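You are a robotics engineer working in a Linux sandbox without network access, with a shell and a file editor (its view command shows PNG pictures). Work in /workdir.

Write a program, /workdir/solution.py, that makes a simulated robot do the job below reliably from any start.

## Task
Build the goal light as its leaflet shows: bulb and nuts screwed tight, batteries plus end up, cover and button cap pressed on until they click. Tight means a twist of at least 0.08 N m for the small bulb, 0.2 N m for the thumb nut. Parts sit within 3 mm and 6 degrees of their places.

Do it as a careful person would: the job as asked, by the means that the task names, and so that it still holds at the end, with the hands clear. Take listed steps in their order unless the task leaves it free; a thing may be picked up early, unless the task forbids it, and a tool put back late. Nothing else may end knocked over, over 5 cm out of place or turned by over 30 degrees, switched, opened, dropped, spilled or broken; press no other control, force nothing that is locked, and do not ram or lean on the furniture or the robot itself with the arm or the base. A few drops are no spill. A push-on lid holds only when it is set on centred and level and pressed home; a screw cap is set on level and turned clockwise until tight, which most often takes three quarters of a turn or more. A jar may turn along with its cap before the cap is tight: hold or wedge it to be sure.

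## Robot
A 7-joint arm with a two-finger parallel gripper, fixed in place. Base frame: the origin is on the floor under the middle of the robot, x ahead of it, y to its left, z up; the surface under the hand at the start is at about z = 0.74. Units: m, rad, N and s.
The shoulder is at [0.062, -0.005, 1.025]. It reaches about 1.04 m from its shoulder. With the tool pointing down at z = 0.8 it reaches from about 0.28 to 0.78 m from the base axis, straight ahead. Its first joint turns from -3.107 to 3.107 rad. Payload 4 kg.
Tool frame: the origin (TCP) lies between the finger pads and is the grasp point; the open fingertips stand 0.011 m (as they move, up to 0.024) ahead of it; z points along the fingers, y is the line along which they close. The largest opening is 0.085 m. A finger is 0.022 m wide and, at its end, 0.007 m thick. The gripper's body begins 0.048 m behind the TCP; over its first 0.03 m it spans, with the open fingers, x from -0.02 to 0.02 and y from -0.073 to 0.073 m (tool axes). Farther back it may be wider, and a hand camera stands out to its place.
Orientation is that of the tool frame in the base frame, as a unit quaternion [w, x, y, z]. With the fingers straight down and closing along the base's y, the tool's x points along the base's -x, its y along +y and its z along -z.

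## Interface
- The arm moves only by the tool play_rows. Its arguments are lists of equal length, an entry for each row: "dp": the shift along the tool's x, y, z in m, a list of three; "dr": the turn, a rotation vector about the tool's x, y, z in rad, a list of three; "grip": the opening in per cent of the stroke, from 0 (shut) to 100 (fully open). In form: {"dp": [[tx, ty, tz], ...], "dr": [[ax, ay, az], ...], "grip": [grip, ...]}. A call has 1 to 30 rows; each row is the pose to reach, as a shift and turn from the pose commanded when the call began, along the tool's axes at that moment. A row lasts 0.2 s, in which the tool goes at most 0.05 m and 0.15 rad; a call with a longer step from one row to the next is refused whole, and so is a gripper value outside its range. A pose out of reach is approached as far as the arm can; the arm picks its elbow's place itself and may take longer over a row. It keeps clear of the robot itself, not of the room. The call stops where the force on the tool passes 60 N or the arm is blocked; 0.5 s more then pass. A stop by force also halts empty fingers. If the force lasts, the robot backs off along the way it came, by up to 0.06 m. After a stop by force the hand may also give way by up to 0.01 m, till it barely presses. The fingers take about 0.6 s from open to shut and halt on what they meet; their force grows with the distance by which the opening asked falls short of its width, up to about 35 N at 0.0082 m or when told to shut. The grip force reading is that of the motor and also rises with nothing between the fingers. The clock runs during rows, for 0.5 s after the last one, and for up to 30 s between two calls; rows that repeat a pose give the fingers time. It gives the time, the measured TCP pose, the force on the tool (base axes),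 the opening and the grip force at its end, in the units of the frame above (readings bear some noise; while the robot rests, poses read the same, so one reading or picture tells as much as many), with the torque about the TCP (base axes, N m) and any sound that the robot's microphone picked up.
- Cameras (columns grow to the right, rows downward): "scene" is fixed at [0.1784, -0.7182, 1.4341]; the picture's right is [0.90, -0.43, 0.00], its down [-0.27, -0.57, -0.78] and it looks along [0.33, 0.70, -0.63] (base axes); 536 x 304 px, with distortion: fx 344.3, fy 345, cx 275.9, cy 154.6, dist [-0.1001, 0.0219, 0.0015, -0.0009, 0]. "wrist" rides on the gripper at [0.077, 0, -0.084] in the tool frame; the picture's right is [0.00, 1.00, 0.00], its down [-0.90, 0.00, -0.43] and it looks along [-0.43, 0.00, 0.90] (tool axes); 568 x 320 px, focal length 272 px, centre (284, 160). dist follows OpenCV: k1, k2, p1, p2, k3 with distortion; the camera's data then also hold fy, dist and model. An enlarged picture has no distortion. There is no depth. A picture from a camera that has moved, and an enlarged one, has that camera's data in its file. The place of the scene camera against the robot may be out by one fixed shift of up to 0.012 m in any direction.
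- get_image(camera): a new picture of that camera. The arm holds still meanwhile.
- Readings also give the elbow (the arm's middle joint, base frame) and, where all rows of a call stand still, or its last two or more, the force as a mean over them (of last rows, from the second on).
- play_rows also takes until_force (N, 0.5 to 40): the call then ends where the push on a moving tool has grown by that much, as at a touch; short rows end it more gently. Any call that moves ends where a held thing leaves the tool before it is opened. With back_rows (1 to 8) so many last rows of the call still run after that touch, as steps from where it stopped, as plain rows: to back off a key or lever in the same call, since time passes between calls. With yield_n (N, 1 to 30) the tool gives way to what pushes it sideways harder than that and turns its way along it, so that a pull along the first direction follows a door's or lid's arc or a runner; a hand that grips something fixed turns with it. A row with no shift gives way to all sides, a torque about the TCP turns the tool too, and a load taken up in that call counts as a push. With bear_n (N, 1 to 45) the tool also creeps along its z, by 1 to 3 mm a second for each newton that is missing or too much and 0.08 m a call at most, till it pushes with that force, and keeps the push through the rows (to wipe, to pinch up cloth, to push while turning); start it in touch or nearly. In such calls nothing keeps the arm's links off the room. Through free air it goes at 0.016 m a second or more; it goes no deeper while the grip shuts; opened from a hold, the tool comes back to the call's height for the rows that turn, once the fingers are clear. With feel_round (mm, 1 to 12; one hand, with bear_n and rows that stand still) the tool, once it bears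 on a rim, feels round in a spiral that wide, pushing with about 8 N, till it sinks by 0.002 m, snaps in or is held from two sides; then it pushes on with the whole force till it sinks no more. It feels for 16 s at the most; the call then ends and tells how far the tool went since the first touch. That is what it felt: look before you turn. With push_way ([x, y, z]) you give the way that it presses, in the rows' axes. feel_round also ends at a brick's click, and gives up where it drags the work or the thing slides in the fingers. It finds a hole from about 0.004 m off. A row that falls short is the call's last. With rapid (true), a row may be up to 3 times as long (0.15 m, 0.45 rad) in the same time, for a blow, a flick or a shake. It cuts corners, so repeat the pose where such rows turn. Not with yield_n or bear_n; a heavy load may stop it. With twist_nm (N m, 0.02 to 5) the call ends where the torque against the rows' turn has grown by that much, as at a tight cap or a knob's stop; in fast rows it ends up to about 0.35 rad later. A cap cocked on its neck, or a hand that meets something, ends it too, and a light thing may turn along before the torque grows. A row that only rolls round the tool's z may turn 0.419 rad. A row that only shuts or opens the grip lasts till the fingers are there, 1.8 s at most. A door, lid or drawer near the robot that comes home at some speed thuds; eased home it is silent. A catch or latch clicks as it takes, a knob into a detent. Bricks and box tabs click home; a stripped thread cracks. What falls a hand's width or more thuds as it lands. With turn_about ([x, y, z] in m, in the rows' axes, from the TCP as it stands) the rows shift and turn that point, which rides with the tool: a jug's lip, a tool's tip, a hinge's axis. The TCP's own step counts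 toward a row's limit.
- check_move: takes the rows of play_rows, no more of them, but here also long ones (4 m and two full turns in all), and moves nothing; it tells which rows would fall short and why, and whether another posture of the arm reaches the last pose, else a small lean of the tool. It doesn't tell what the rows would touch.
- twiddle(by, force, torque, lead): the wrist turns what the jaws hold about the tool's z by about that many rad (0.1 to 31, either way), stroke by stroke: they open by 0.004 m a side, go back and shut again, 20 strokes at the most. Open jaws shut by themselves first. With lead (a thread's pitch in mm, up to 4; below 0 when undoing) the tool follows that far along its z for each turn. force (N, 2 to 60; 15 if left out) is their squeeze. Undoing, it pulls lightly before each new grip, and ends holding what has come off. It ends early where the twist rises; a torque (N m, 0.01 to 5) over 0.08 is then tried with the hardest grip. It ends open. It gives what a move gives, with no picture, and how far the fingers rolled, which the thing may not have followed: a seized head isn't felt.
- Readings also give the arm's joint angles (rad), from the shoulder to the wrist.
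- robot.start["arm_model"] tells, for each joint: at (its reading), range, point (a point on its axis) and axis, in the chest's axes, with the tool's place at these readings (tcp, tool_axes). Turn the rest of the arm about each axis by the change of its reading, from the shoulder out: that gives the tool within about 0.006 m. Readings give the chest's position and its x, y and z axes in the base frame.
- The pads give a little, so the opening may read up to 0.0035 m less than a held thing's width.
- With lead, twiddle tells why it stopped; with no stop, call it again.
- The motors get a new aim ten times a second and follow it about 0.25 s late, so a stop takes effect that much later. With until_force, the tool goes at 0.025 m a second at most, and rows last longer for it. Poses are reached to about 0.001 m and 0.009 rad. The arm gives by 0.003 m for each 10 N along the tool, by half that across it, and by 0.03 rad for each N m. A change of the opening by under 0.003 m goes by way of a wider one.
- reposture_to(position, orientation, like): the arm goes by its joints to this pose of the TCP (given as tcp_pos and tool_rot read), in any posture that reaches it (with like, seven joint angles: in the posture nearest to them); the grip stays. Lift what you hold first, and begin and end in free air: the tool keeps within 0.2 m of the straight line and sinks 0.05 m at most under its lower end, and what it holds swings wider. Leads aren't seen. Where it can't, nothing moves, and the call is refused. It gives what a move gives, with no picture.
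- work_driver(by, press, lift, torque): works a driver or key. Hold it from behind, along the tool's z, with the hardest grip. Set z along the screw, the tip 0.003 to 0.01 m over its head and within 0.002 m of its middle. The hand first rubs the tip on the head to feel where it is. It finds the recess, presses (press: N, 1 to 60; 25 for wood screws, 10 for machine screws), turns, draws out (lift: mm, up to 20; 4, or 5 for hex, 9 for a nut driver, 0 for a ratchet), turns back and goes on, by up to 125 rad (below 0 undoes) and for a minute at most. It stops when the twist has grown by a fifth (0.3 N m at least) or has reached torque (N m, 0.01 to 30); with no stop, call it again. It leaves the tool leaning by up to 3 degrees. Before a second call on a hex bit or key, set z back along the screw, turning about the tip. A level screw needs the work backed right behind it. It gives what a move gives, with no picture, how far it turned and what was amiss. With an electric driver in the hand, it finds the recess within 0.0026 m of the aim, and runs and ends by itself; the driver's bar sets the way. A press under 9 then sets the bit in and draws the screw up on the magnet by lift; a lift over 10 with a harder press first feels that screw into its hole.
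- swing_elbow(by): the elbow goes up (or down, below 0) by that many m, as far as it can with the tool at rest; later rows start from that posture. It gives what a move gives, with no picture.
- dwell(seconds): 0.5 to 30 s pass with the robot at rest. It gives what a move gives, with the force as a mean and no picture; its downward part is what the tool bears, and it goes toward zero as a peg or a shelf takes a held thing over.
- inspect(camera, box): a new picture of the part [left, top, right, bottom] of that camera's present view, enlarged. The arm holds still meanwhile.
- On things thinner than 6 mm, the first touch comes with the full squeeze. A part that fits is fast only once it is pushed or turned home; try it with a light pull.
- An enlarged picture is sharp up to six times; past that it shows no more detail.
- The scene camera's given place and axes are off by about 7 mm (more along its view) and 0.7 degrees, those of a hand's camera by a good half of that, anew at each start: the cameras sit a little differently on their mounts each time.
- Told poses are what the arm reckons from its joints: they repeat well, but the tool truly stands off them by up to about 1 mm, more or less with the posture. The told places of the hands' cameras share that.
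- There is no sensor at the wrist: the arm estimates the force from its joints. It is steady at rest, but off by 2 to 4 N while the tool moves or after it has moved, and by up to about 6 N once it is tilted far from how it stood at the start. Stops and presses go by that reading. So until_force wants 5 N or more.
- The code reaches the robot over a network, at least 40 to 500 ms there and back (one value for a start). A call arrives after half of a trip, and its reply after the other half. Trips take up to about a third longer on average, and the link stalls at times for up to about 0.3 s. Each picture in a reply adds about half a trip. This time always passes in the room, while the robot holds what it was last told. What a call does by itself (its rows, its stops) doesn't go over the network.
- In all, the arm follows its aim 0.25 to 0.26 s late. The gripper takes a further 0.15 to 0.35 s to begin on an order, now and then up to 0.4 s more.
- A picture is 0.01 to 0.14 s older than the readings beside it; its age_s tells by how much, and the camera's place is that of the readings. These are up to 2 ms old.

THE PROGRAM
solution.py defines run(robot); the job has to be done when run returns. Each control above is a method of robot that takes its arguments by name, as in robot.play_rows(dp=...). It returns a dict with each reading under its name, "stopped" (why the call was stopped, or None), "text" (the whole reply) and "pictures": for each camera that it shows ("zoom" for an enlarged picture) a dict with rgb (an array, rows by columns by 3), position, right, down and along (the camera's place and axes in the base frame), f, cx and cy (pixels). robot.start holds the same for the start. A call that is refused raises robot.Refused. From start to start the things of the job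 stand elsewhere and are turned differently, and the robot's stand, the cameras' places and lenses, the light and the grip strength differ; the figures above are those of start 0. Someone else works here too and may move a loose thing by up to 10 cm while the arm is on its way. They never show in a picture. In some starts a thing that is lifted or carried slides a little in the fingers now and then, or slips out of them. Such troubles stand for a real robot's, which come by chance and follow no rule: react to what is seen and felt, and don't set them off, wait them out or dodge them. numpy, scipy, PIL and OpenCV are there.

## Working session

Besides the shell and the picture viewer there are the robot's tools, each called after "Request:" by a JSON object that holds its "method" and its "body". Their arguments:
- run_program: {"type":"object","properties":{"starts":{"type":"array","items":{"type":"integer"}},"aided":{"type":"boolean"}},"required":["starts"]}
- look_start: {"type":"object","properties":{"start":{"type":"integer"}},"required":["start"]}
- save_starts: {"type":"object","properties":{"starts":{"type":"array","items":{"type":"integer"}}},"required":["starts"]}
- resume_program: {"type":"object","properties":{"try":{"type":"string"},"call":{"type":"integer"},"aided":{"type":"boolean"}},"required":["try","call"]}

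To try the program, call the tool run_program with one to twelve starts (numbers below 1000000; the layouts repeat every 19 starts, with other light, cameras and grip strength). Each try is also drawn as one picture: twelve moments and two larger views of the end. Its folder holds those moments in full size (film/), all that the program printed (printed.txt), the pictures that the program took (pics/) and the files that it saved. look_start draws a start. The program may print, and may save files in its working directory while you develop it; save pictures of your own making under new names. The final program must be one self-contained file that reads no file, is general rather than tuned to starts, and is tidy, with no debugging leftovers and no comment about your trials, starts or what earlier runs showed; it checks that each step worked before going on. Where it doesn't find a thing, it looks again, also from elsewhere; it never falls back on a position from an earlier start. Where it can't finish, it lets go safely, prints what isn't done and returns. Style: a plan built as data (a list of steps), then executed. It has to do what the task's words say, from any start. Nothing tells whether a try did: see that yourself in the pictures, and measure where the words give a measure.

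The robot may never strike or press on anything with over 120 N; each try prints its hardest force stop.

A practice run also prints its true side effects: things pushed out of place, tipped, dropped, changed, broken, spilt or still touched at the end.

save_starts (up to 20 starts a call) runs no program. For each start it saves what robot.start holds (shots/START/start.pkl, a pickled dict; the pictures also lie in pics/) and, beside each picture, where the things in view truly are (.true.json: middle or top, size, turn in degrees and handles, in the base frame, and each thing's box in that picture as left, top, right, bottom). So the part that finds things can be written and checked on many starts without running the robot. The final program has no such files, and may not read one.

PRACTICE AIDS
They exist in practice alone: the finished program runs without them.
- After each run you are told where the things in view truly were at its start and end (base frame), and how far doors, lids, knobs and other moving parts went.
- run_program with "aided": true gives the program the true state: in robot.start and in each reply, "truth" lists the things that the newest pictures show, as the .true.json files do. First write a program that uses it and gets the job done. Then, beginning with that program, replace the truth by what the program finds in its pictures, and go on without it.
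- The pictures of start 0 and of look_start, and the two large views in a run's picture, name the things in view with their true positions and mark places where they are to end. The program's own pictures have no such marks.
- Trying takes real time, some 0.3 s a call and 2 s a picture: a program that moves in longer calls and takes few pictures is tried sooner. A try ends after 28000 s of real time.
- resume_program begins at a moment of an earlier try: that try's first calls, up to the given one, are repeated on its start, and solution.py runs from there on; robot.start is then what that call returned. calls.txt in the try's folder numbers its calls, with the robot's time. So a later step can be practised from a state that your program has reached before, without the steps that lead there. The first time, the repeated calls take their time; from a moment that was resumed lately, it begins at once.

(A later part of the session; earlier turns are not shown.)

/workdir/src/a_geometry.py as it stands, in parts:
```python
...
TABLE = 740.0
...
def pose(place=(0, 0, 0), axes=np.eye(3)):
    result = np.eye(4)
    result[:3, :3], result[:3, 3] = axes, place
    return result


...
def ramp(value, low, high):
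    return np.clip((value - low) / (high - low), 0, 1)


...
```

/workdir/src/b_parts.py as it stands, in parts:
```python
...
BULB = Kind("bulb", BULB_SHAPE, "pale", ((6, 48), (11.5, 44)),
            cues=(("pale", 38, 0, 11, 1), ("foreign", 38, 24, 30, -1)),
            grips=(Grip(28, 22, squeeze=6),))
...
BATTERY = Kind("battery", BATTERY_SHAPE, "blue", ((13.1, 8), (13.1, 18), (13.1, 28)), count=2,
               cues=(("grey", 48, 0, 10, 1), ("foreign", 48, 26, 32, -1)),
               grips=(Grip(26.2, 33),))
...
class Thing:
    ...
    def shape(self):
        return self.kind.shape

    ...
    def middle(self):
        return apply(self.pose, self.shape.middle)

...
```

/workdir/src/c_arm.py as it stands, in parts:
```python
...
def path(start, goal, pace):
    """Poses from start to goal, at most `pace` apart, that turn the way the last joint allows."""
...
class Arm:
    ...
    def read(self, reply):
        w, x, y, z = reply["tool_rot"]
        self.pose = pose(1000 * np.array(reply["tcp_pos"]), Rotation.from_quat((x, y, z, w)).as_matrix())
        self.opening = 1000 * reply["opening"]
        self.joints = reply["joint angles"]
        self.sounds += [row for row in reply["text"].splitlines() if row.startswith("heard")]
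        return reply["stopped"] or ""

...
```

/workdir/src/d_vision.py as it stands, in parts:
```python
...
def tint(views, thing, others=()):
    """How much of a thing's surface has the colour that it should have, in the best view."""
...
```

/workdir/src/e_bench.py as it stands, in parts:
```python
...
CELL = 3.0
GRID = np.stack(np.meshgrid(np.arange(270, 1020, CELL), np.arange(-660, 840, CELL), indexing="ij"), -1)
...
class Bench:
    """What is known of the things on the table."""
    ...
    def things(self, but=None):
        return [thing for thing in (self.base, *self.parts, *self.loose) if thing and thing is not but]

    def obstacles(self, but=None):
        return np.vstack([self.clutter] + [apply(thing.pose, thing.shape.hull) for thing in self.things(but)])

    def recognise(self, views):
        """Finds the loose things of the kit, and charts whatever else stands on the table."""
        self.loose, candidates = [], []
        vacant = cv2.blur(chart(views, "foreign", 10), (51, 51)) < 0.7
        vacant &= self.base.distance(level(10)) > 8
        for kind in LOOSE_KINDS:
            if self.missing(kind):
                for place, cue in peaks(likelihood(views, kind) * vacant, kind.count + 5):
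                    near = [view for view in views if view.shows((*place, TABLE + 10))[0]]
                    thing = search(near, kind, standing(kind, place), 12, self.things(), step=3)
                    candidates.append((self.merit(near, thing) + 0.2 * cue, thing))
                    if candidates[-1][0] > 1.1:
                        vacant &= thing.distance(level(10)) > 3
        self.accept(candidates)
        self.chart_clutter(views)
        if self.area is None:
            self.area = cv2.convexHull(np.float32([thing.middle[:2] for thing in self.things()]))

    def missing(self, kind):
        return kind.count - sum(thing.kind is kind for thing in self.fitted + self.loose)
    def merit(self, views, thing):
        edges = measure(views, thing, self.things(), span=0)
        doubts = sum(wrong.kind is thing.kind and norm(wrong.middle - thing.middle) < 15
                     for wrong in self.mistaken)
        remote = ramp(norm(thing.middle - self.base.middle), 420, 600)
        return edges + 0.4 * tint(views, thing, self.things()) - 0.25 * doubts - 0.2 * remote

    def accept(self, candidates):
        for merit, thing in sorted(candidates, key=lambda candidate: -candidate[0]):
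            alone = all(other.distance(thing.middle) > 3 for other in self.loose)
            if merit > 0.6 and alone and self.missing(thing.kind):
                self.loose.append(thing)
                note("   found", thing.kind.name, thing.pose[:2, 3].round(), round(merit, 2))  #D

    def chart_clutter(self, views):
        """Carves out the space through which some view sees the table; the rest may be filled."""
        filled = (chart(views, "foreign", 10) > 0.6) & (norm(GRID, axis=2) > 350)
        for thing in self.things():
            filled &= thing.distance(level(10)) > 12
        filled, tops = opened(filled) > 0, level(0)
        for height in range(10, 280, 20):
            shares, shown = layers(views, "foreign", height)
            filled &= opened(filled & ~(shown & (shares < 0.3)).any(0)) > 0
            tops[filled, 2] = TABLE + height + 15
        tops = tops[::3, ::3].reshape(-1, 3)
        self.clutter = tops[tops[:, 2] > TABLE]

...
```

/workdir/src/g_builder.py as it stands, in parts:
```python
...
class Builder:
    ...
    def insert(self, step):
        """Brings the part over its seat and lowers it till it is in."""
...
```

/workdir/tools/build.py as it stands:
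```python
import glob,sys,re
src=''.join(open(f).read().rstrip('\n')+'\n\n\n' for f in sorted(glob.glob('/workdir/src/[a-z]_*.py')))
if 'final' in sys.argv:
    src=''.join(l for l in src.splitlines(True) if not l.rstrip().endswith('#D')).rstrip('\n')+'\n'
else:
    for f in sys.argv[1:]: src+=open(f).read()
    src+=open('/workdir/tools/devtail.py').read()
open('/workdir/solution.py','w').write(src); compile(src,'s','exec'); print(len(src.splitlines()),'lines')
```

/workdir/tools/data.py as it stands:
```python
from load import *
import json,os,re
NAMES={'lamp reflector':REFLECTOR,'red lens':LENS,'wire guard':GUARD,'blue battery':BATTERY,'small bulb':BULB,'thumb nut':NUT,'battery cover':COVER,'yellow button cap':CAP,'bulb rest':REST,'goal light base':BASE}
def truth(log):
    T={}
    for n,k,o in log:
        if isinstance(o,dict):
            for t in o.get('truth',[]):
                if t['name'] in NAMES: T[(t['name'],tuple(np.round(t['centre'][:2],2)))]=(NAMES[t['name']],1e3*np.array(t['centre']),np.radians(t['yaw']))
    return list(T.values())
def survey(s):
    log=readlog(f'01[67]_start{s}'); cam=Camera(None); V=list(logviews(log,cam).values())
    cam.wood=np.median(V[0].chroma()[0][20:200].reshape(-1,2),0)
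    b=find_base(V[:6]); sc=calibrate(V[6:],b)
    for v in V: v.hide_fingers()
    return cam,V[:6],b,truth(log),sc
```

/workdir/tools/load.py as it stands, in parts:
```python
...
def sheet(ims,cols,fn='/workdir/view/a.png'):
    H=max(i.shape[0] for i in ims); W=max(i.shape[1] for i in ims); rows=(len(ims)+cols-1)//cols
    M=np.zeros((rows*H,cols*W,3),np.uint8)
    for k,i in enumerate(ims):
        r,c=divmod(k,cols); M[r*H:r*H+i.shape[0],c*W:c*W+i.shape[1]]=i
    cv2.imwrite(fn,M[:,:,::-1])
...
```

View /workdir/view/a.png

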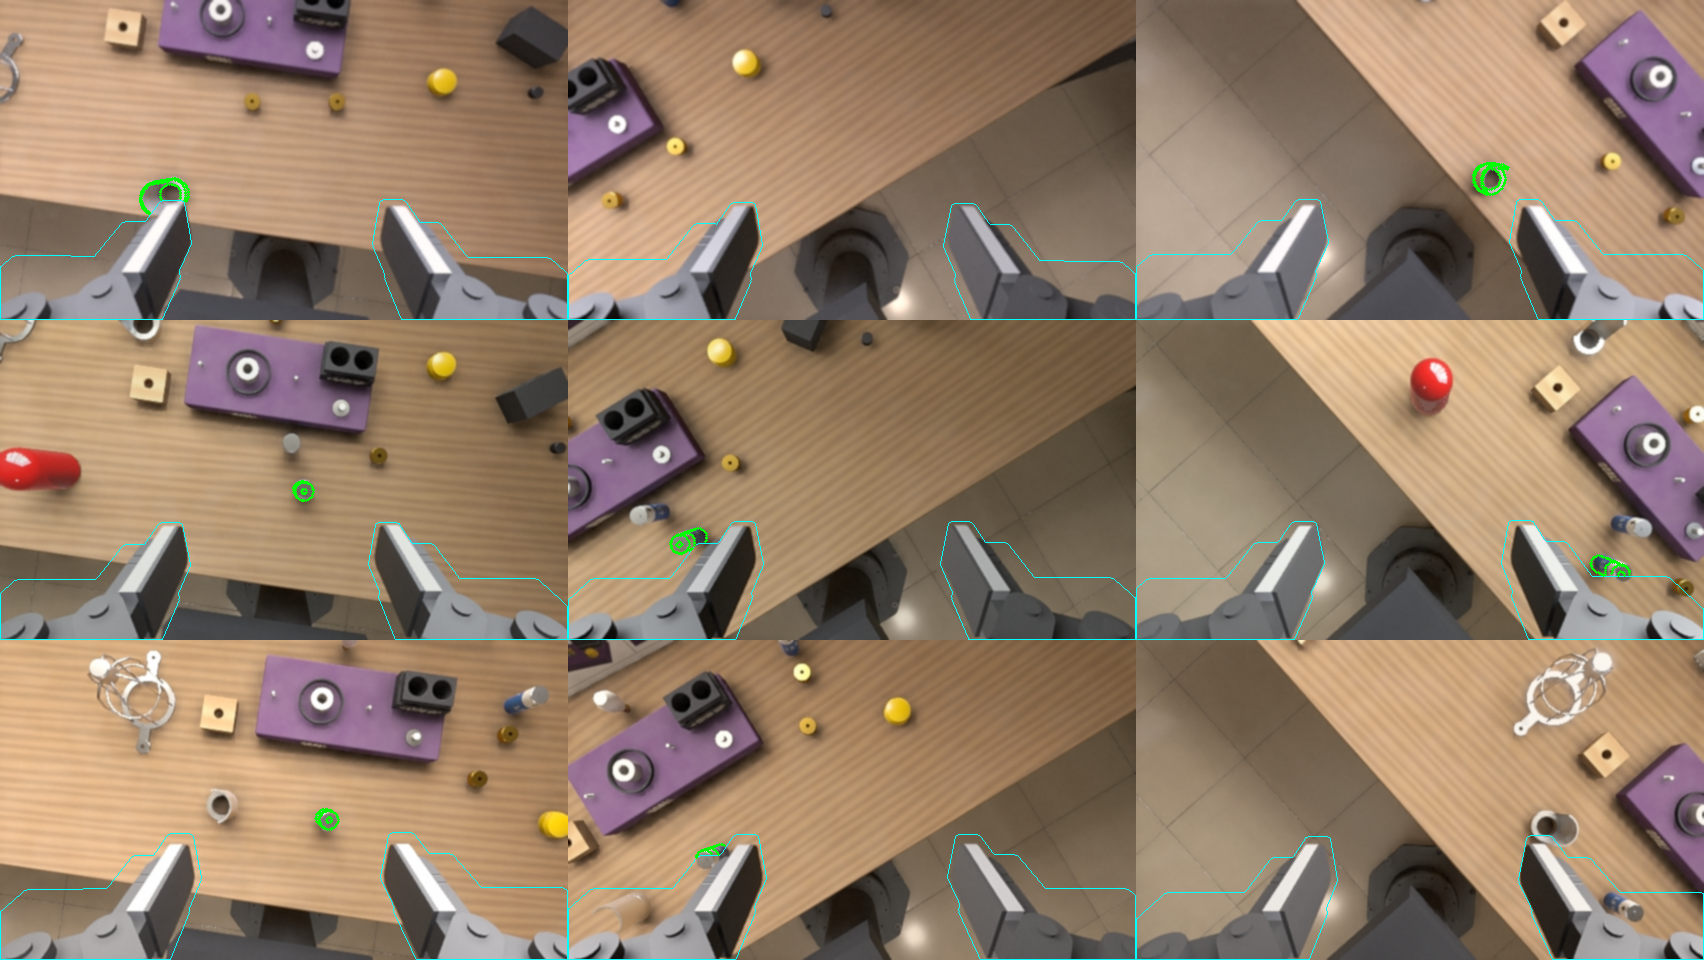

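```bash
cd /workdir; sed -i 's/find_base(V\[:6\])/find_base(V[:6],[])/' tools/data.py; python3 /tmp/t.py
```

```text
19 11 1701 6.5 6.9 []
20 11 1894 6.4 7.6 ['bulb lean 0.1 roll -0.2 room 25 -> [558. 384.]', 'guard lean 0.2 roll -0.2 room 40 -> [522. 438.]']
21 11 1516 6.0 8.3 ['thumb nut lean -0.2 roll 0.0 room 33 -> [ 432. -102.]', 'reflector lean 0.5 roll -0.4 room 40 -> [558. 384.]', 'bulb lean 0.3 roll 0.0 room 39 -> [558. 384.]', 'battery lean 0.4 roll -0.1 room 20 -> [486.  96.]']
22 11 1988 7.7 8.5 ['battery cover lean 0.3 roll -0.2 room 28 -> [ 630. -264.]', 'reflector lean 0.4 roll -0.4 room 14 -> [432.  96.]', 'thumb nut room 9', 'guard lean 0.1 roll -0.1 room 40 -> [396.  60.]']
23 11 1782 6.5 7.4 ['thumb nut lean 0.2 roll -0.1 room 40 -> [ 630. -246.]']
24 11 1773 6.5 8.4 ['thumb nut lean -0.2 roll 2.6 room 10 -> [486.  42.]', 'lens lean 0.5 roll -0.1 room 12 -> [504. 312.]', 'battery lean 0.2 roll 0.1 room 40 -> [ 522. -210.]']
25 11 1542 6.3 8.7 ['bulb lean 0.4 roll -0.4 room 16 -> [486.  78.]', 'lens lean 0.5 roll -0.1 room 40 -> [468.  60.]', 'thumb nut lean 0.3 roll 0.5 room 25 -> [ 558. -228.]', 'battery lean 0.3 roll -0.1 room 15 -> [ 558. -228.]']
26 11 1596 5.9 7.8 ['reflector lean -0.0 roll -2.7 room 14 -> [486. 150.]', 'lens lean 0.2 roll 0.1 room 40 -> [522. 384.]', 'battery cover room 4', 'bulb lean -0.2 roll -2.6 room 16 -> [486. 168.]', 'guard lean 0.2 roll -0.1 room 40 -> [504. 456.]']
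27 11 1929 5.9 6.4 ['guard lean 0.1 roll -0.2 room 40 -> [522. 438.]']
28 10 1949 6.8 7.5 ['battery cover lean 0.3 roll 0.1 room 40 -> [ 576. -354.]', 'lens lean 0.4 roll -0.9 room 21 -> [648. 222.]', 'bulb room 3']
29 11 1858 6.7 8.0 ['lens lean 0.1 roll -0.0 room 35 -> [594. -84.]', 'bulb lean 0.2 roll -0.0 room 40 -> [468. 294.]', 'reflector room 8']
30 11 2286 6.5 7.4 ['lens lean 0.1 roll 0.1 room 40 -> [558. 402.]']
31 11 1952 6.0 6.9 ['thumb nut lean -0.1 roll -0.0 room 40 -> [396. -66.]', 'guard lean 0.4 roll 0.2 room 40 -> [450. -84.]']
32 10 1559 5.7 6.7 ['bulb lean 0.4 roll 0.1 room 21 -> [540. 420.]', 'reflector lean -0.2 roll -0.3 room 36 -> [378. 240.]']
33 10 1681 5.7 6.4 ['battery cover room 10', 'lens lean 0.3 roll 0.1 room 26 -> [612. 312.]', 'guard lean 0.5 roll 0.1 room 40 -> [450. -30.]', 'WRONG bulb']
34 11 1571 5.9 6.8 ['button cap lean 0.3 roll -0.0 room 24 -> [ 630. -246.]', 'guard lean 0.1 roll -0.0 room 40 -> [612. 294.]']
35 10 1744 7.3 8.3 ['thumb nut room 7', 'thumb nut lean 0.1 roll -0.0 room 33 -> [ 612. -318.]', 'WRONG bulb', 'bulb lean 0.3 roll 0.0 room 23 -> [ 630. -246.]']
36 11 1417 6.4 8.4 ['battery cover lean 0.4 roll -1.3 room 14 -> [522. 402.]', 'thumb nut lean -0.1 roll 2.3 room 9 -> [540.  60.]', 'guard lean 0.5 roll -0.4 room 40 -> [522. 420.]', 'battery lean 0.2 roll -0.1 room 18 -> [540.  78.]']
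37 11 1969 6.7 7.4 ['bulb lean 0.2 roll -0.1 room 21 -> [540. 420.]']
```

```bash
cd /workdir; cat > /tmp/u.py <<'E'
import sys; sys.path.insert(0,'/workdir/tools')
from data import *
import load
load.note=lambda *a:None
ims=[]
for s in (21,28,33,35):
    cam,V,b,T,sc=survey(s)
    be=Bench(); be.base=b
    acc=be.accept
    def f(c):
        print(s,[(t.kind.name[:4],t.pose[:2,3].round().astype(int).tolist(),round(float(m),2)) for m,t in sorted(c,key=lambda x:-x[0]) if t.kind in (BULB,BATTERY)][:7]); acc(c)
    be.accept=f; be.recognise(V); print('   ',[(x[0].name[:4],x[1][:2]) for x in T if x[0] in (BULB,BATTERY)])
    im=np.zeros((*GRID.shape[:2],3),np.uint8)
    for p in be.obstacles():
        i,j=np.rint((p[:2]-GRID[0,0])/CELL).astype(int); h=(p[2]-TABLE)/290
        cv2.circle(im,(int(j),int(i)),1,cv2.applyColorMap(np.uint8([[min(255,255*h)]]),cv2.COLORMAP_JET)[0,0][::-1].tolist(),-1)
    ims.append(cv2.resize(im[::-1,::-1],None,fx=1.5,fy=1.5))
sheet(ims,2)
E
python3 /tmp/u.py
```

```text
21 [('bulb', [754, 362], 1.11), ('batt', [752, 89], 0.97), ('batt', [631, -160], 0.95), ('bulb', [989, 155], 0.89), ('bulb', [635, -162], 0.89), ('bulb', [752, 92], 0.89), ('bulb', [603, -411], 0.65)]
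    [('batt', array([ 633., -161.])), ('batt', array([753.,  87.])), ('bulb', array([756., 360.]))]
28 [('bulb', [670, 7], 1.08), ('batt', [616, -263], 0.92), ('bulb', [616, -263], 0.85), ('bulb', [398, 1], 0.77), ('bulb', [554, -509], 0.59), ('batt', [670, 4], 0.52), ('batt', [398, 2], 0.49)]
    [('batt', array([400.,   1.])), ('batt', array([ 618., -264.])), ('bulb', array([671.,   7.]))]
33 [('bulb', [716, -159], 1.0), ('bulb', [729, 152], 0.99), ('bulb', [539, -163], 0.92), ('batt', [711, -159], 0.91), ('batt', [535, -162], 0.86), ('bulb', [754, -590], 0.77), ('batt', [733, 155], 0.6)]
    [('batt', array([ 714., -161.])), ('batt', array([ 536., -163.])), ('bulb', array([732., 152.]))]
35 [('bulb', [805, -229], 1.04), ('bulb', [462, 25], 1.01), ('bulb', [523, -253], 0.96), ('batt', [803, -230], 0.94), ('batt', [519, -251], 0.93), ('bulb', [559, -510], 0.59), ('bulb', [941, -262], 0.57)]
    [('batt', array([ 799., -231.])), ('batt', array([ 515., -252.])), ('bulb', array([459.,  24.]))]
```

View /workdir/view/a.png

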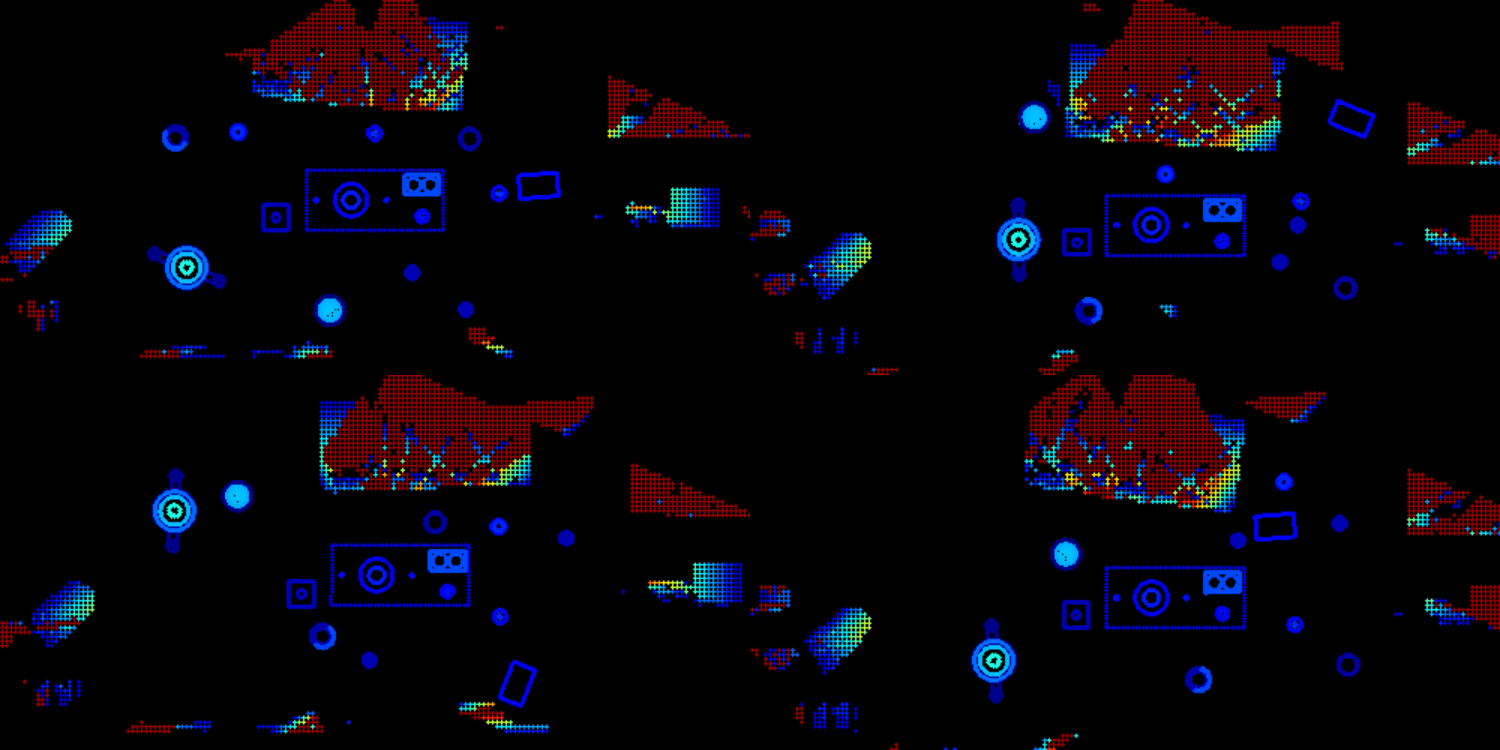

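```bash
cd /workdir; python3 - <<'E'
s=open('src/e_bench.py').read()
s=s.replace("return edges + 0.4 * tint(views, thing, self.things()) - 0.25 * doubts - 0.2 * remote","colour = ramp(tint(views, thing, self.things()), 0.03, 0.35)\n        return edges + 0.4 * colour - 0.25 * doubts - 0.2 * remote")
s=s.replace("if candidates[-1][0] > 1.1:","if candidates[-1][0] > 1.15:")
s=s.replace("if merit > 0.6 and","if merit > 0.7 and")
s=s.replace('''        self.chart_clutter(views)
        if self.area is None:
            self.area = cv2.convexHull(np.float32([thing.middle[:2] for thing in self.things()]))
''','''        if self.area is None:
            self.area = cv2.convexHull(np.float32([thing.middle[:2] for thing in self.things()]))[:, 0]
        self.chart_clutter(views)
''')
s=s.replace("& (norm(GRID, axis=2) > 350)","& (GRID[..., 0] > self.area[:, 0].min() - 10)")
open('src/e_bench.py','w').write(s)
E
python3 /tmp/t.py | cut -c1-14,15-220 | grep -E "WRONG| 10 | 9 |no " ; python3 tools/build.py
```

```text
19 10 1641 6.5 6.8 []
24 11 1646 6.5 8.4 ['thumb nut lean -0.2 roll 2.6 room 10 -> [486.  42.]', 'lens lean 0.5 roll -0.1 room 12 -> [504. 312.]', 'battery lean 0.2 roll 0.1 room 40 -> [ 522. -210.]']
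28 10 1879 6.9 7.6 ['battery cover lean 0.3 roll 0.1 room 40 -> [ 576. -354.]', 'lens lean 0.4 roll -0.9 room 21 -> [648. 222.]', 'bulb room 3']
32 11 1477 5.4 6.4 ['bulb lean 0.4 roll 0.1 room 21 -> [540. 420.]', 'WRONG lens', 'lens lean 0.5 roll -0.1 room 40 -> [486. 402.]']
36 11 1344 6.4 8.4 ['battery cover lean 0.4 roll -1.3 room 14 -> [522. 402.]', 'thumb nut lean -0.1 roll 2.3 room 9 -> [540.  60.]', 'guard lean 0.5 roll -0.4 room 40 -> [522. 420.]', 'battery lean 0.2 roll -0.1 room 18 
1320 lines
```

Request:
{"method": "run_program", "body": {"starts": [0,25]}}

```text
start 0: the program ran to its end; ended at 90 s after 41 calls; force stops 0; side effects: gl bulb is still touched; picture: runs/018_start0/film.png
truly, at the start (base frame, m): lamp reflector middle [0.457, 0.15, 0.768], turned 130.0 degrees; red lens middle [0.65, 0.234, 0.786], turned 146.0 degrees; wire guard middle [0.408, 0.259, 0.798], turned -2.0 degrees; blue battery middle [0.394, -0.018, 0.765], turned -57.0 degrees; blue battery middle [0.419, -0.07, 0.765], turned 151.0 degrees; small bulb middle [0.696, 0.01, 0.764], turned -66.0 degrees; thumb nut middle [0.546, -0.294, 0.747], turned 96.0 degrees; thumb nut middle [0.458, 0.014, 0.747], turned -93.0 degrees; battery cover middle [0.634, -0.392, 0.758], turned 118.0 degrees; yellow button cap middle [0.418, -0.319, 0.749], turned 132.0 degrees; bulb rest middle [0.535, 0.185, 0.749], turned -90.0 degrees; goal light base middle [0.57, -0.013, 0.769], turned -90.0 degrees
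truly, at the end (base frame, m): lamp reflector middle [0.457, 0.15, 0.768], turned 130.0 degrees; red lens middle [0.65, 0.234, 0.786], turned 146.0 degrees; wire guard middle [0.408, 0.259, 0.798], turned -2.0 degrees; blue battery middle [0.394, -0.018, 0.765], turned -57.0 degrees; blue battery middle [0.419, -0.07, 0.765], turned 151.0 degrees; small bulb middle [0.573, 0.036, 0.833], turned 152.0 degrees; thumb nut middle [0.546, -0.294, 0.747], turned 96.0 degrees; thumb nut middle [0.458, 0.014, 0.747], turned -93.0 degrees; battery cover middle [0.634, -0.392, 0.758], turned 118.0 degrees; yellow button cap middle [0.418, -0.319, 0.749], turned 132.0 degrees; goal light base middle [0.57, -0.013, 0.769], turned -90.0 degrees; bulb rest middle [0.535, 0.185, 0.749], turned -90.0 degrees; goal light leaflet middle [0.875, -0.046, 0.873], turned -85.0 degrees
truly, parts that move: neck spring turns from 0 (shut) to 10 (open) degrees: 0 at the start, 0 to 0 on the way, 0 at the end
[3 12s]    travel 1077 joint3 -0.03 joint7 -0.3
[26 51s]    calibrated True [571.87, 34.5] [0.84, 1.39, -0.2]
[26 51s]    found bulb rest [537.0, 184.0] 1.45
[26 51s]    found button cap [422.0, -320.0] 1.45
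[26 51s]    found lens [652.0, 233.0] 1.4
[26 51s]    found thumb nut [460.0, 13.0] 1.32
[26 51s]    found battery cover [636.0, -394.0] 1.3
[26 51s]    found thumb nut [549.0, -295.0] 1.3
[26 51s]    found reflector [459.0, 149.0] 1.28
[26 51s]    found bulb [699.0, 9.0] 1.23
[26 51s]    found battery [421.0, -71.0] 1.18
[26 51s]    found guard [410.0, 258.0] 1.14
[26 51s]    found battery [397.0, -20.0] 1.12
[26 51s] == screw in the bulb
[26 51s]   take bulb lean 0 roll -2.63 open 46 room 18.3
[30 70s]    confirm bulb [698.26, 10.0] 0.67 0.8799999952316284
[33 73s]    confirm bulb [698.23, 10.36] 0.68 0.8700000047683716
[36 78s]    closed 27.6 [0.27, 0.34, 0.3]
[37 78s]    load 0.53 [-0.28, -1.16, -0.16] [0.18, 1.24, 0.03] | free 0.45 [-14.21, -1.33, 6.73] [0.15, -154.92, 0.07] op 27.6
[41 89s]    base 0.81 [0.34, 0.36] -1.18
[41 89s]    load 0.11 [0.02, 0.01, 0.01] [-0.39, -0.01, 0.0] | free 0.21 [15.6, 0.21, -6.57] [0.37, 221.34, -0.58] op 27.6
Traceback (most recent call last):
  File "solution.py", line 1310, in run
    try: _run(_REC)
         ~~~~^^^^^^
  File "solution.py", line 1277, in run
    builder.install(step)
    ~~~~~~~~~~~~~~~^^^^^^
  File "solution.py", line 1242, in install
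    self.insert(step)
    ~~~~~~~~~~~^^^^^^
  File "solution.py", line 1162, in insert
    self.line_up(step, height)
    ~~~~~~~~~~~~^^^^^^^^^^^^^^
  File "solution.py", line 1155, in line_up
    self.watch_load(self.watch_base(step, self.held.corners, [self.held]))
    ~~~~~~~~~~~~~~~^^^^^^^^^^^^^^^^^^^^^^^^^^^^^^^^^^^^^^^^^^^^^^^^^^^^^^^
  File "solution.py", line 1131, in watch_load
    raise Mishap(f"the {part.kind.name} is not in the fingers as it should be")
<run_path>.Mishap: the bulb is not in the fingers as it should be

cpu 10 sim 89 calls 42

start 25: the program ran to its end; ended at 838 s after 274 calls; force stops 0; side effects: none; picture: runs/018_start25/film.png
truly, at the start (base frame, m): lamp reflector middle [0.662, 0.235, 0.768], turned 36.0 degrees; red lens middle [0.848, 0.307, 0.786], turned 91.0 degrees; wire guard middle [0.444, 0.227, 0.798], turned -88.0 degrees; blue battery middle [0.722, -0.094, 0.765], turned -130.0 degrees; blue battery middle [0.662, -0.236, 0.765], turned -113.0 degrees; small bulb middle [0.843, 0.14, 0.764], turned 165.0 degrees; thumb nut middle [0.589, -0.298, 0.747], turned -19.0 degrees; thumb nut middle [0.759, -0.372, 0.747], turned 146.0 degrees; battery cover middle [0.672, -0.354, 0.758], turned -71.0 degrees; yellow button cap middle [0.385, -0.273, 0.749], turned 55.0 degrees; neck spring middle [0.6, -0.535, 0.855], turned to 0.0 degrees (shut 0.0, open 10.0)
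truly, at the end (base frame, m): red lens middle [0.619, 0.035, 0.814], turned 105.0 degrees; wire guard middle [0.618, 0.034, 0.826], turned -89.0 degrees; blue battery middle [0.722, -0.094, 0.765], turned -130.0 degrees; blue battery middle [0.662, -0.236, 0.765], turned -113.0 degrees; thumb nut middle [0.618, 0.105, 0.779], turned 107.0 degrees; thumb nut middle [0.618, -0.035, 0.779], turned 87.0 degrees; battery cover middle [0.672, -0.354, 0.758], turned -71.0 degrees; yellow button cap middle [0.385, -0.273, 0.749], turned 55.0 degrees; goal light base middle [0.618, -0.013, 0.769], turned -90.0 degrees; bulb rest middle [0.585, 0.185, 0.749], turned -90.0 degrees; goal light leaflet middle [0.875, -0.122, 0.873], turned -87.0 degrees; tiny puck middle [0.585, -0.46, 0.745], turned -90.0 degrees
truly, parts that move: neck spring turns from 0 (shut) to 10 (open) degrees: 0 at the start, 0 to 0 on the way, 0 at the end
op 25.2
[174 348s]    base 0.55 [-0.03, 0.2] -0.12
[174 348s]    load 0.32 [0.01, -0.66, 0.01] [-0.66, 0.38, 0.02] | free 0.61 [0.21, -1.68, -0.11] [-1.17, 7.98, 0.07] op 25.2
[179 356s]    down False 37.81 [0.15, 0.17] []
[197 498s]    twiddle the twist at the wrist rose to the torque asked for [] 39.6
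[199 499s]    base 0.61 [-1.81, -0.06] 2.33
[199 499s]    check 0.75 [0.18, 0.22, -0.11] [5.81, 17.55, -0.26]
[199 499s] == screw on the second nut
[199 499s]   take thumb nut lean 0.3 roll 0.23 open 43.3 room 14.08
[202 506s]    confirm thumb nut [758.16, -373.03] 0.78 0.9300000071525574
[205 510s]    confirm thumb nut [757.85, -373.05] 0.76 0.8600000143051147
[208 515s]    closed 25.5 [0.3, 0.09, 0.8]
[209 515s]    load 0.6 [0.46, 1.14, 0.05] [-0.01, 1.64, -0.01] | free 0.61 [0.46, 1.24, 0.48] [-1.03, 30.48, -0.92] op 25.5
[213 525s]   put down [576.95, -336.04, 740.1] 0.01
[213 525s]   take thumb nut lean 0 roll -0.07 open 43.3 room 23.99
[216 529s]    confirm thumb nut [576.54, -336.45] 0.73 0.8799999952316284
[219 532s]    confirm thumb nut [576.38, -336.37] 0.77 0.8700000047683716
[222 538s]    closed 25.9 [-0.18, -0.13, -0.01]
[223 538s]    load 0.66 [-0.17, 1.59, 0.03] [2.12, 2.05, -0.02] | free 0.68 [0.4, 1.67, -0.43] [3.95, 24.7, -0.11] op 25.9
[226 544s]    base 0.71 [0.6, 0.35] 4.83
[226 544s]    load 0.63 [0.54, -0.63, 0.01] [-0.18, 0.62, 0.02] | free 0.69 [1.14, -0.73, -0.4] [0.08, 24.02, 0.01] op 25.9
[230 549s]    base 0.68 [-0.28, 0.14] 7.43
[230 549s]    load 0.51 [-0.21, 0.58, 0.0] [0.42, 0.13, -0.02] | free 0.62 [-0.96, 0.65, 0.42] [0.5, -44.4, 0.01] op 25.9
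[234 555s]    down False 38.18 [-0.02, 0.25] []
[252 694s]    twiddle  [] 38.9
[254 704s]    twiddle  [] 39.2
[256 720s]    twiddle  [] 40.0
[258 730s]    twiddle  [] 38.9
[260 747s]    twiddle  [] 38.9
[262 764s]    twiddle  [] 40.0
[264 775s]    twiddle  [] 40.0
[266 785s]    twiddle  [] 40.0
[268 794s]    twiddle  [] 39.6
[270 811s]    twiddle  [] 39.6
[272 828s]    twiddle  [] 38.9
[274 838s]    twiddle  [] 39.6
Traceback (most recent call last):
  File "solution.py", line 1310, in run
    try: _run(_REC)
         ~~~~^^^^^^
  File "solution.py", line 1277, in run
    builder.install(step)
    ~~~~~~~~~~~~~~~^^^^^^
  File "solution.py", line 1244, in install
    self.screw(step)
    ~~~~~~~~~~^^^^^^
  File "solution.py", line 1201, in screw
    raise Mishap(f"the {step.kind.name} does not come tight")
<run_path>.Mishap: the thumb nut does not come tight

cpu 19 sim 838 calls 275
```

```bash
cd /workdir; grep -v found runs/018_start25/printed.txt | head -95 | cut -c1-190
```

```text
[3 10s]    travel 1077 joint3 -0.05 joint7 -0.29
[26 48s]    calibrated True [619.08, 33.78] [1.41, -2.42, 5.42]
[26 48s] == screw in the bulb
[26 48s]   take bulb lean 0.5 roll -0.71 open 46 room 19.53
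[29 62s]    confirm bulb [841.84, 138.48] 0.71 0.8500000238418579
[32 65s]    confirm bulb [841.9, 138.44] 0.72 0.8100000023841858
[35 71s]    closed 27.8 [0.22, -0.3, -0.28]
[36 71s]    load 0.57 [-0.17, 1.25, -0.12] [2.95, 3.24, 6.43] | free 0.49 [0.01, 1.08, 11.82] [3.33, 221.16, 5.69] op 27.8
[40 82s]   put down [485.79, 77.44, 739.92] 0.0
[40 82s]   take bulb lean 0 roll -0.05 open 46 room 40.0
[43 87s]    confirm bulb [485.58, 77.37] 0.7 0.75
[46 90s]    confirm bulb [485.61, 77.48] 0.7 0.8399999737739563
[49 96s]    closed 27.8 [-0.21, -0.28, 0.2]
[50 96s]    load 0.61 [0.01, 0.64, -0.2] [-2.21, 2.61, 0.05] | free 0.61 [0.48, 0.76, -0.62] [-4.53, 4.7, 0.14] op 27.8
[53 102s]    base 0.86 [0.06, 0.05] -7.22
[53 102s]    load 0.56 [-0.18, -0.9, -0.03] [-2.85, 0.47, 0.1] | free 0.57 [-0.04, -0.95, -0.06] [-4.22, 3.72, 0.17] op 27.8
[58 108s]    base 0.82 [0.26, 0.12] -9.51
[58 108s]    load 0.46 [0.28, 0.03, -0.02] [-1.28, 0.02, 0.04] | free 0.53 [5.18, 0.12, 0.36] [-1.81, 157.94, 0.33] op 27.8
[63 116s]    down False 37.35 [0.01, 0.13] []
[71 163s]    twiddle  [] 41.1
[73 185s]    twiddle the twist at the wrist rose to the torque asked for [] 41.1
[75 186s]    base 0.78 [-0.55, 0.19] -4.36
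[75 186s]    check 0.65 [-0.06, -0.02, 1.05] [1.79, 1.93, 0.0]
[75 186s] == set the reflector
[75 186s]   take reflector lean 0 roll 1.83 open 65 room 17.01
[78 193s]    confirm reflector [660.9, 233.56] 0.78 0.8600000143051147
[81 196s]    confirm reflector [660.88, 233.51] 0.77 0.8299999833106995
[84 203s]    closed 46.6 [0.22, -0.21, 0.3]
[85 203s]    load 0.5 [-0.19, -0.78, -0.06] [-0.29, 1.39, 0.01] | free 0.59 [0.58, -1.05, -1.07] [1.34, -1.22, 0.01] op 46.6
[88 210s]    base 0.75 [0.18, -0.11] -1.34
[88 210s]    load 0.5 [-0.31, 0.6, -0.0] [0.56, -0.24, -0.01] | free 0.51 [-0.89, 1.25, 0.6] [1.43, 0.0, -0.02] op 46.6
[90 213s]    base 0.73 [-0.13, -0.29] 0.72
[90 213s]    load 0.53 [-0.39, 0.73, -0.03] [0.78, 1.04, -0.01] | free 0.62 [0.61, 1.16, -1.03] [0.94, 1.87, -0.01] op 46.6
[95 222s]    down False 27.99 [0.98, 0.16] []
[98 226s]    base 0.69 [0.21, 0.33] 3.83
[98 226s]    check 0.8 [0.54, 1.04, -0.02] [7.57, -0.02, -2.44]
[98 226s] == set the lens
[98 226s]   take lens lean 0.5 roll -0.11 open 76 room 40.0
[101 231s]    confirm lens [847.91, 306.03] 0.83 0.6399999856948853
[104 234s]    confirm lens [847.88, 305.9] 0.78 0.9300000071525574
[107 241s]    closed 57.3 [-0.3, 0.21, 0.1]
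[108 241s]    load 0.62 [-0.03, 0.45, -0.03] [1.74, 0.15, 3.76] | free 0.81 [4.73, 0.52, 1.18] [1.84, 72.48, 3.7] op 57.3
[112 252s]   put down [468.21, 60.1, 740.01] 0.0
[112 252s]   take lens lean 0 roll 0.12 open 76 room 40.0
[115 257s]    confirm lens [467.73, 59.87] 0.89 0.7099999785423279
[118 260s]    confirm lens [467.48, 60.0] 0.89 0.699999988079071
[121 267s]    closed 57.7 [0.02, 0.2, 0.2]
[122 267s]    load 0.84 [0.0, 0.68, -0.03] [-2.48, 0.23, 0.0] | free 0.84 [0.36, 0.72, -0.97] [-2.06, 10.0, -0.0] op 57.7
[125 272s]    base 0.75 [-0.35, -0.4] -2.09
[125 272s]    load 0.83 [-0.25, 0.2, -0.03] [-0.79, 0.04, 0.0] | free 0.84 [0.14, 0.23, -1.16] [-0.8, 9.97, 0.0] op 57.7
[127 275s]    base 0.76 [0.15, 0.02] -1.29
[127 275s]    load 0.86 [0.51, 0.13, -0.01] [0.09, 0.6, -0.0] | free 0.86 [0.8, 0.12, -0.56] [0.78, 15.87, -0.05] op 57.7
[131 282s]    down False 27.98 [-0.32, -0.2] []
[134 285s]    base 0.76 [0.39, 0.01] 4.55
[134 285s]    check 0.89 [0.7, -0.07, 1.19] [-1.22, -9.78, 0.0]
[134 285s] == set the guard
[134 285s]   take guard lean 0 roll -0.5 open 42 room 40.0
[137 290s]    confirm guard [442.94, 225.54] 0.74 0.949999988079071
[140 293s]    confirm guard [442.85, 225.48] 0.69 0.949999988079071
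[143 298s]    closed 24.1 [0.15, 0.72, -0.51]
[144 298s]    load 0.71 [0.24, 1.34, 0.03] [-7.14, 1.21, -2.47] | free 0.72 [0.18, 1.48, 0.26] [-6.72, 2.02, -2.76] op 24.1
[146 304s]    travel 1012 joint3 -0.55 joint7 -0.27
[147 304s]    base 0.69 [-0.15, 0.1] -1.9
[147 304s]    load 0.65 [0.04, -0.44, 0.03] [4.53, 1.19, 1.63] | free 0.65 [-0.02, -0.46, 0.31] [6.53, 3.64, 2.43] op 24.1
[152 311s]    base 0.73 [-0.63, -0.24] -0.25
[152 311s]    load 0.65 [-0.52, 0.44, 0.01] [-2.42, -1.88, -0.86] | free 0.65 [-0.5, 0.51, -0.11] [-2.71, -4.05, -0.98] op 24.1
[156 319s]    down False 27.93 [0.35, 0.06] []
[159 323s]    base 0.57 [1.62, 0.03] -0.59
[159 323s]    check 0.66 [-0.43, 0.97, -0.25] [5.38, 0.18, -2.07]
[159 323s] == screw on the first nut
[159 323s]   take thumb nut lean 0 roll -0.01 open 43.3 room 25.48
[162 328s]    confirm thumb nut [587.81, -299.49] 0.75 0.8700000047683716
[165 331s]    confirm thumb nut [587.98, -299.49] 0.76 0.8799999952316284
[168 336s]    closed 25.2 [0.12, -0.41, -0.11]
[169 336s]    load 0.66 [0.07, 1.35, 0.09] [0.42, 2.43, -0.01] | free 0.72 [0.46, 1.42, -0.21] [-0.06, 23.96, -0.01] op 25.2
[171 346s]    travel 935 joint3 -0.9 joint7 1.35
[172 346s]    base 0.61 [-1.35, -0.06] 0.36
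[172 346s]    load 0.34 [-0.2, -0.29, -0.01] [-0.22, -0.22, 0.0] | free 0.38 [-4.08, -0.86, 3.57] [-0.73, -61.13, -0.05] op 25.2
[174 348s]    base 0.55 [-0.03, 0.2] -0.12
[174 348s]    load 0.32 [0.01, -0.66, 0.01] [-0.66, 0.38, 0.02] | free 0.61 [0.21, -1.68, -0.11] [-1.17, 7.98, 0.07] op 25.2
[179 356s]    down False 37.81 [0.15, 0.17] []
[197 498s]    twiddle the twist at the wrist rose to the torque asked for [] 39.6
[199 499s]    base 0.61 [-1.81, -0.06] 2.33
[199 499s]    check 0.75 [0.18, 0.22, -0.11] [5.81, 17.55, -0.26]
[199 499s] == screw on the second nut
[199 499s]   take thumb nut lean 0.3 roll 0.23 open 43.3 room 14.08
[202 506s]    confirm thumb nut [758.16, -373.03] 0.78 0.9300000071525574
[205 510s]    confirm thumb nut [757.85, -373.05] 0.76 0.8600000143051147
[208 515s]    closed 25.5 [0.3, 0.09, 0.8]
[209 515s]    load 0.6 [0.46, 1.14, 0.05] [-0.01, 1.64, -0.01] | free 0.61 [0.46, 1.24, 0.48] [-1.03, 30.48, -0.92] op 25.5
[213 525s]   put down [576.95, -336.04, 740.1] 0.01
[213 525s]   take thumb nut lean 0 roll -0.07 open 43.3 room 23.99
[216 529s]    confirm thumb nut [576.54, -336.45] 0.73 0.8799999952316284
[219 532s]    confirm thumb nut [576.38, -336.37] 0.77 0.8700000047683716
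[222 538s]    closed 25.9 [-0.18, -0.13, -0.01]
```

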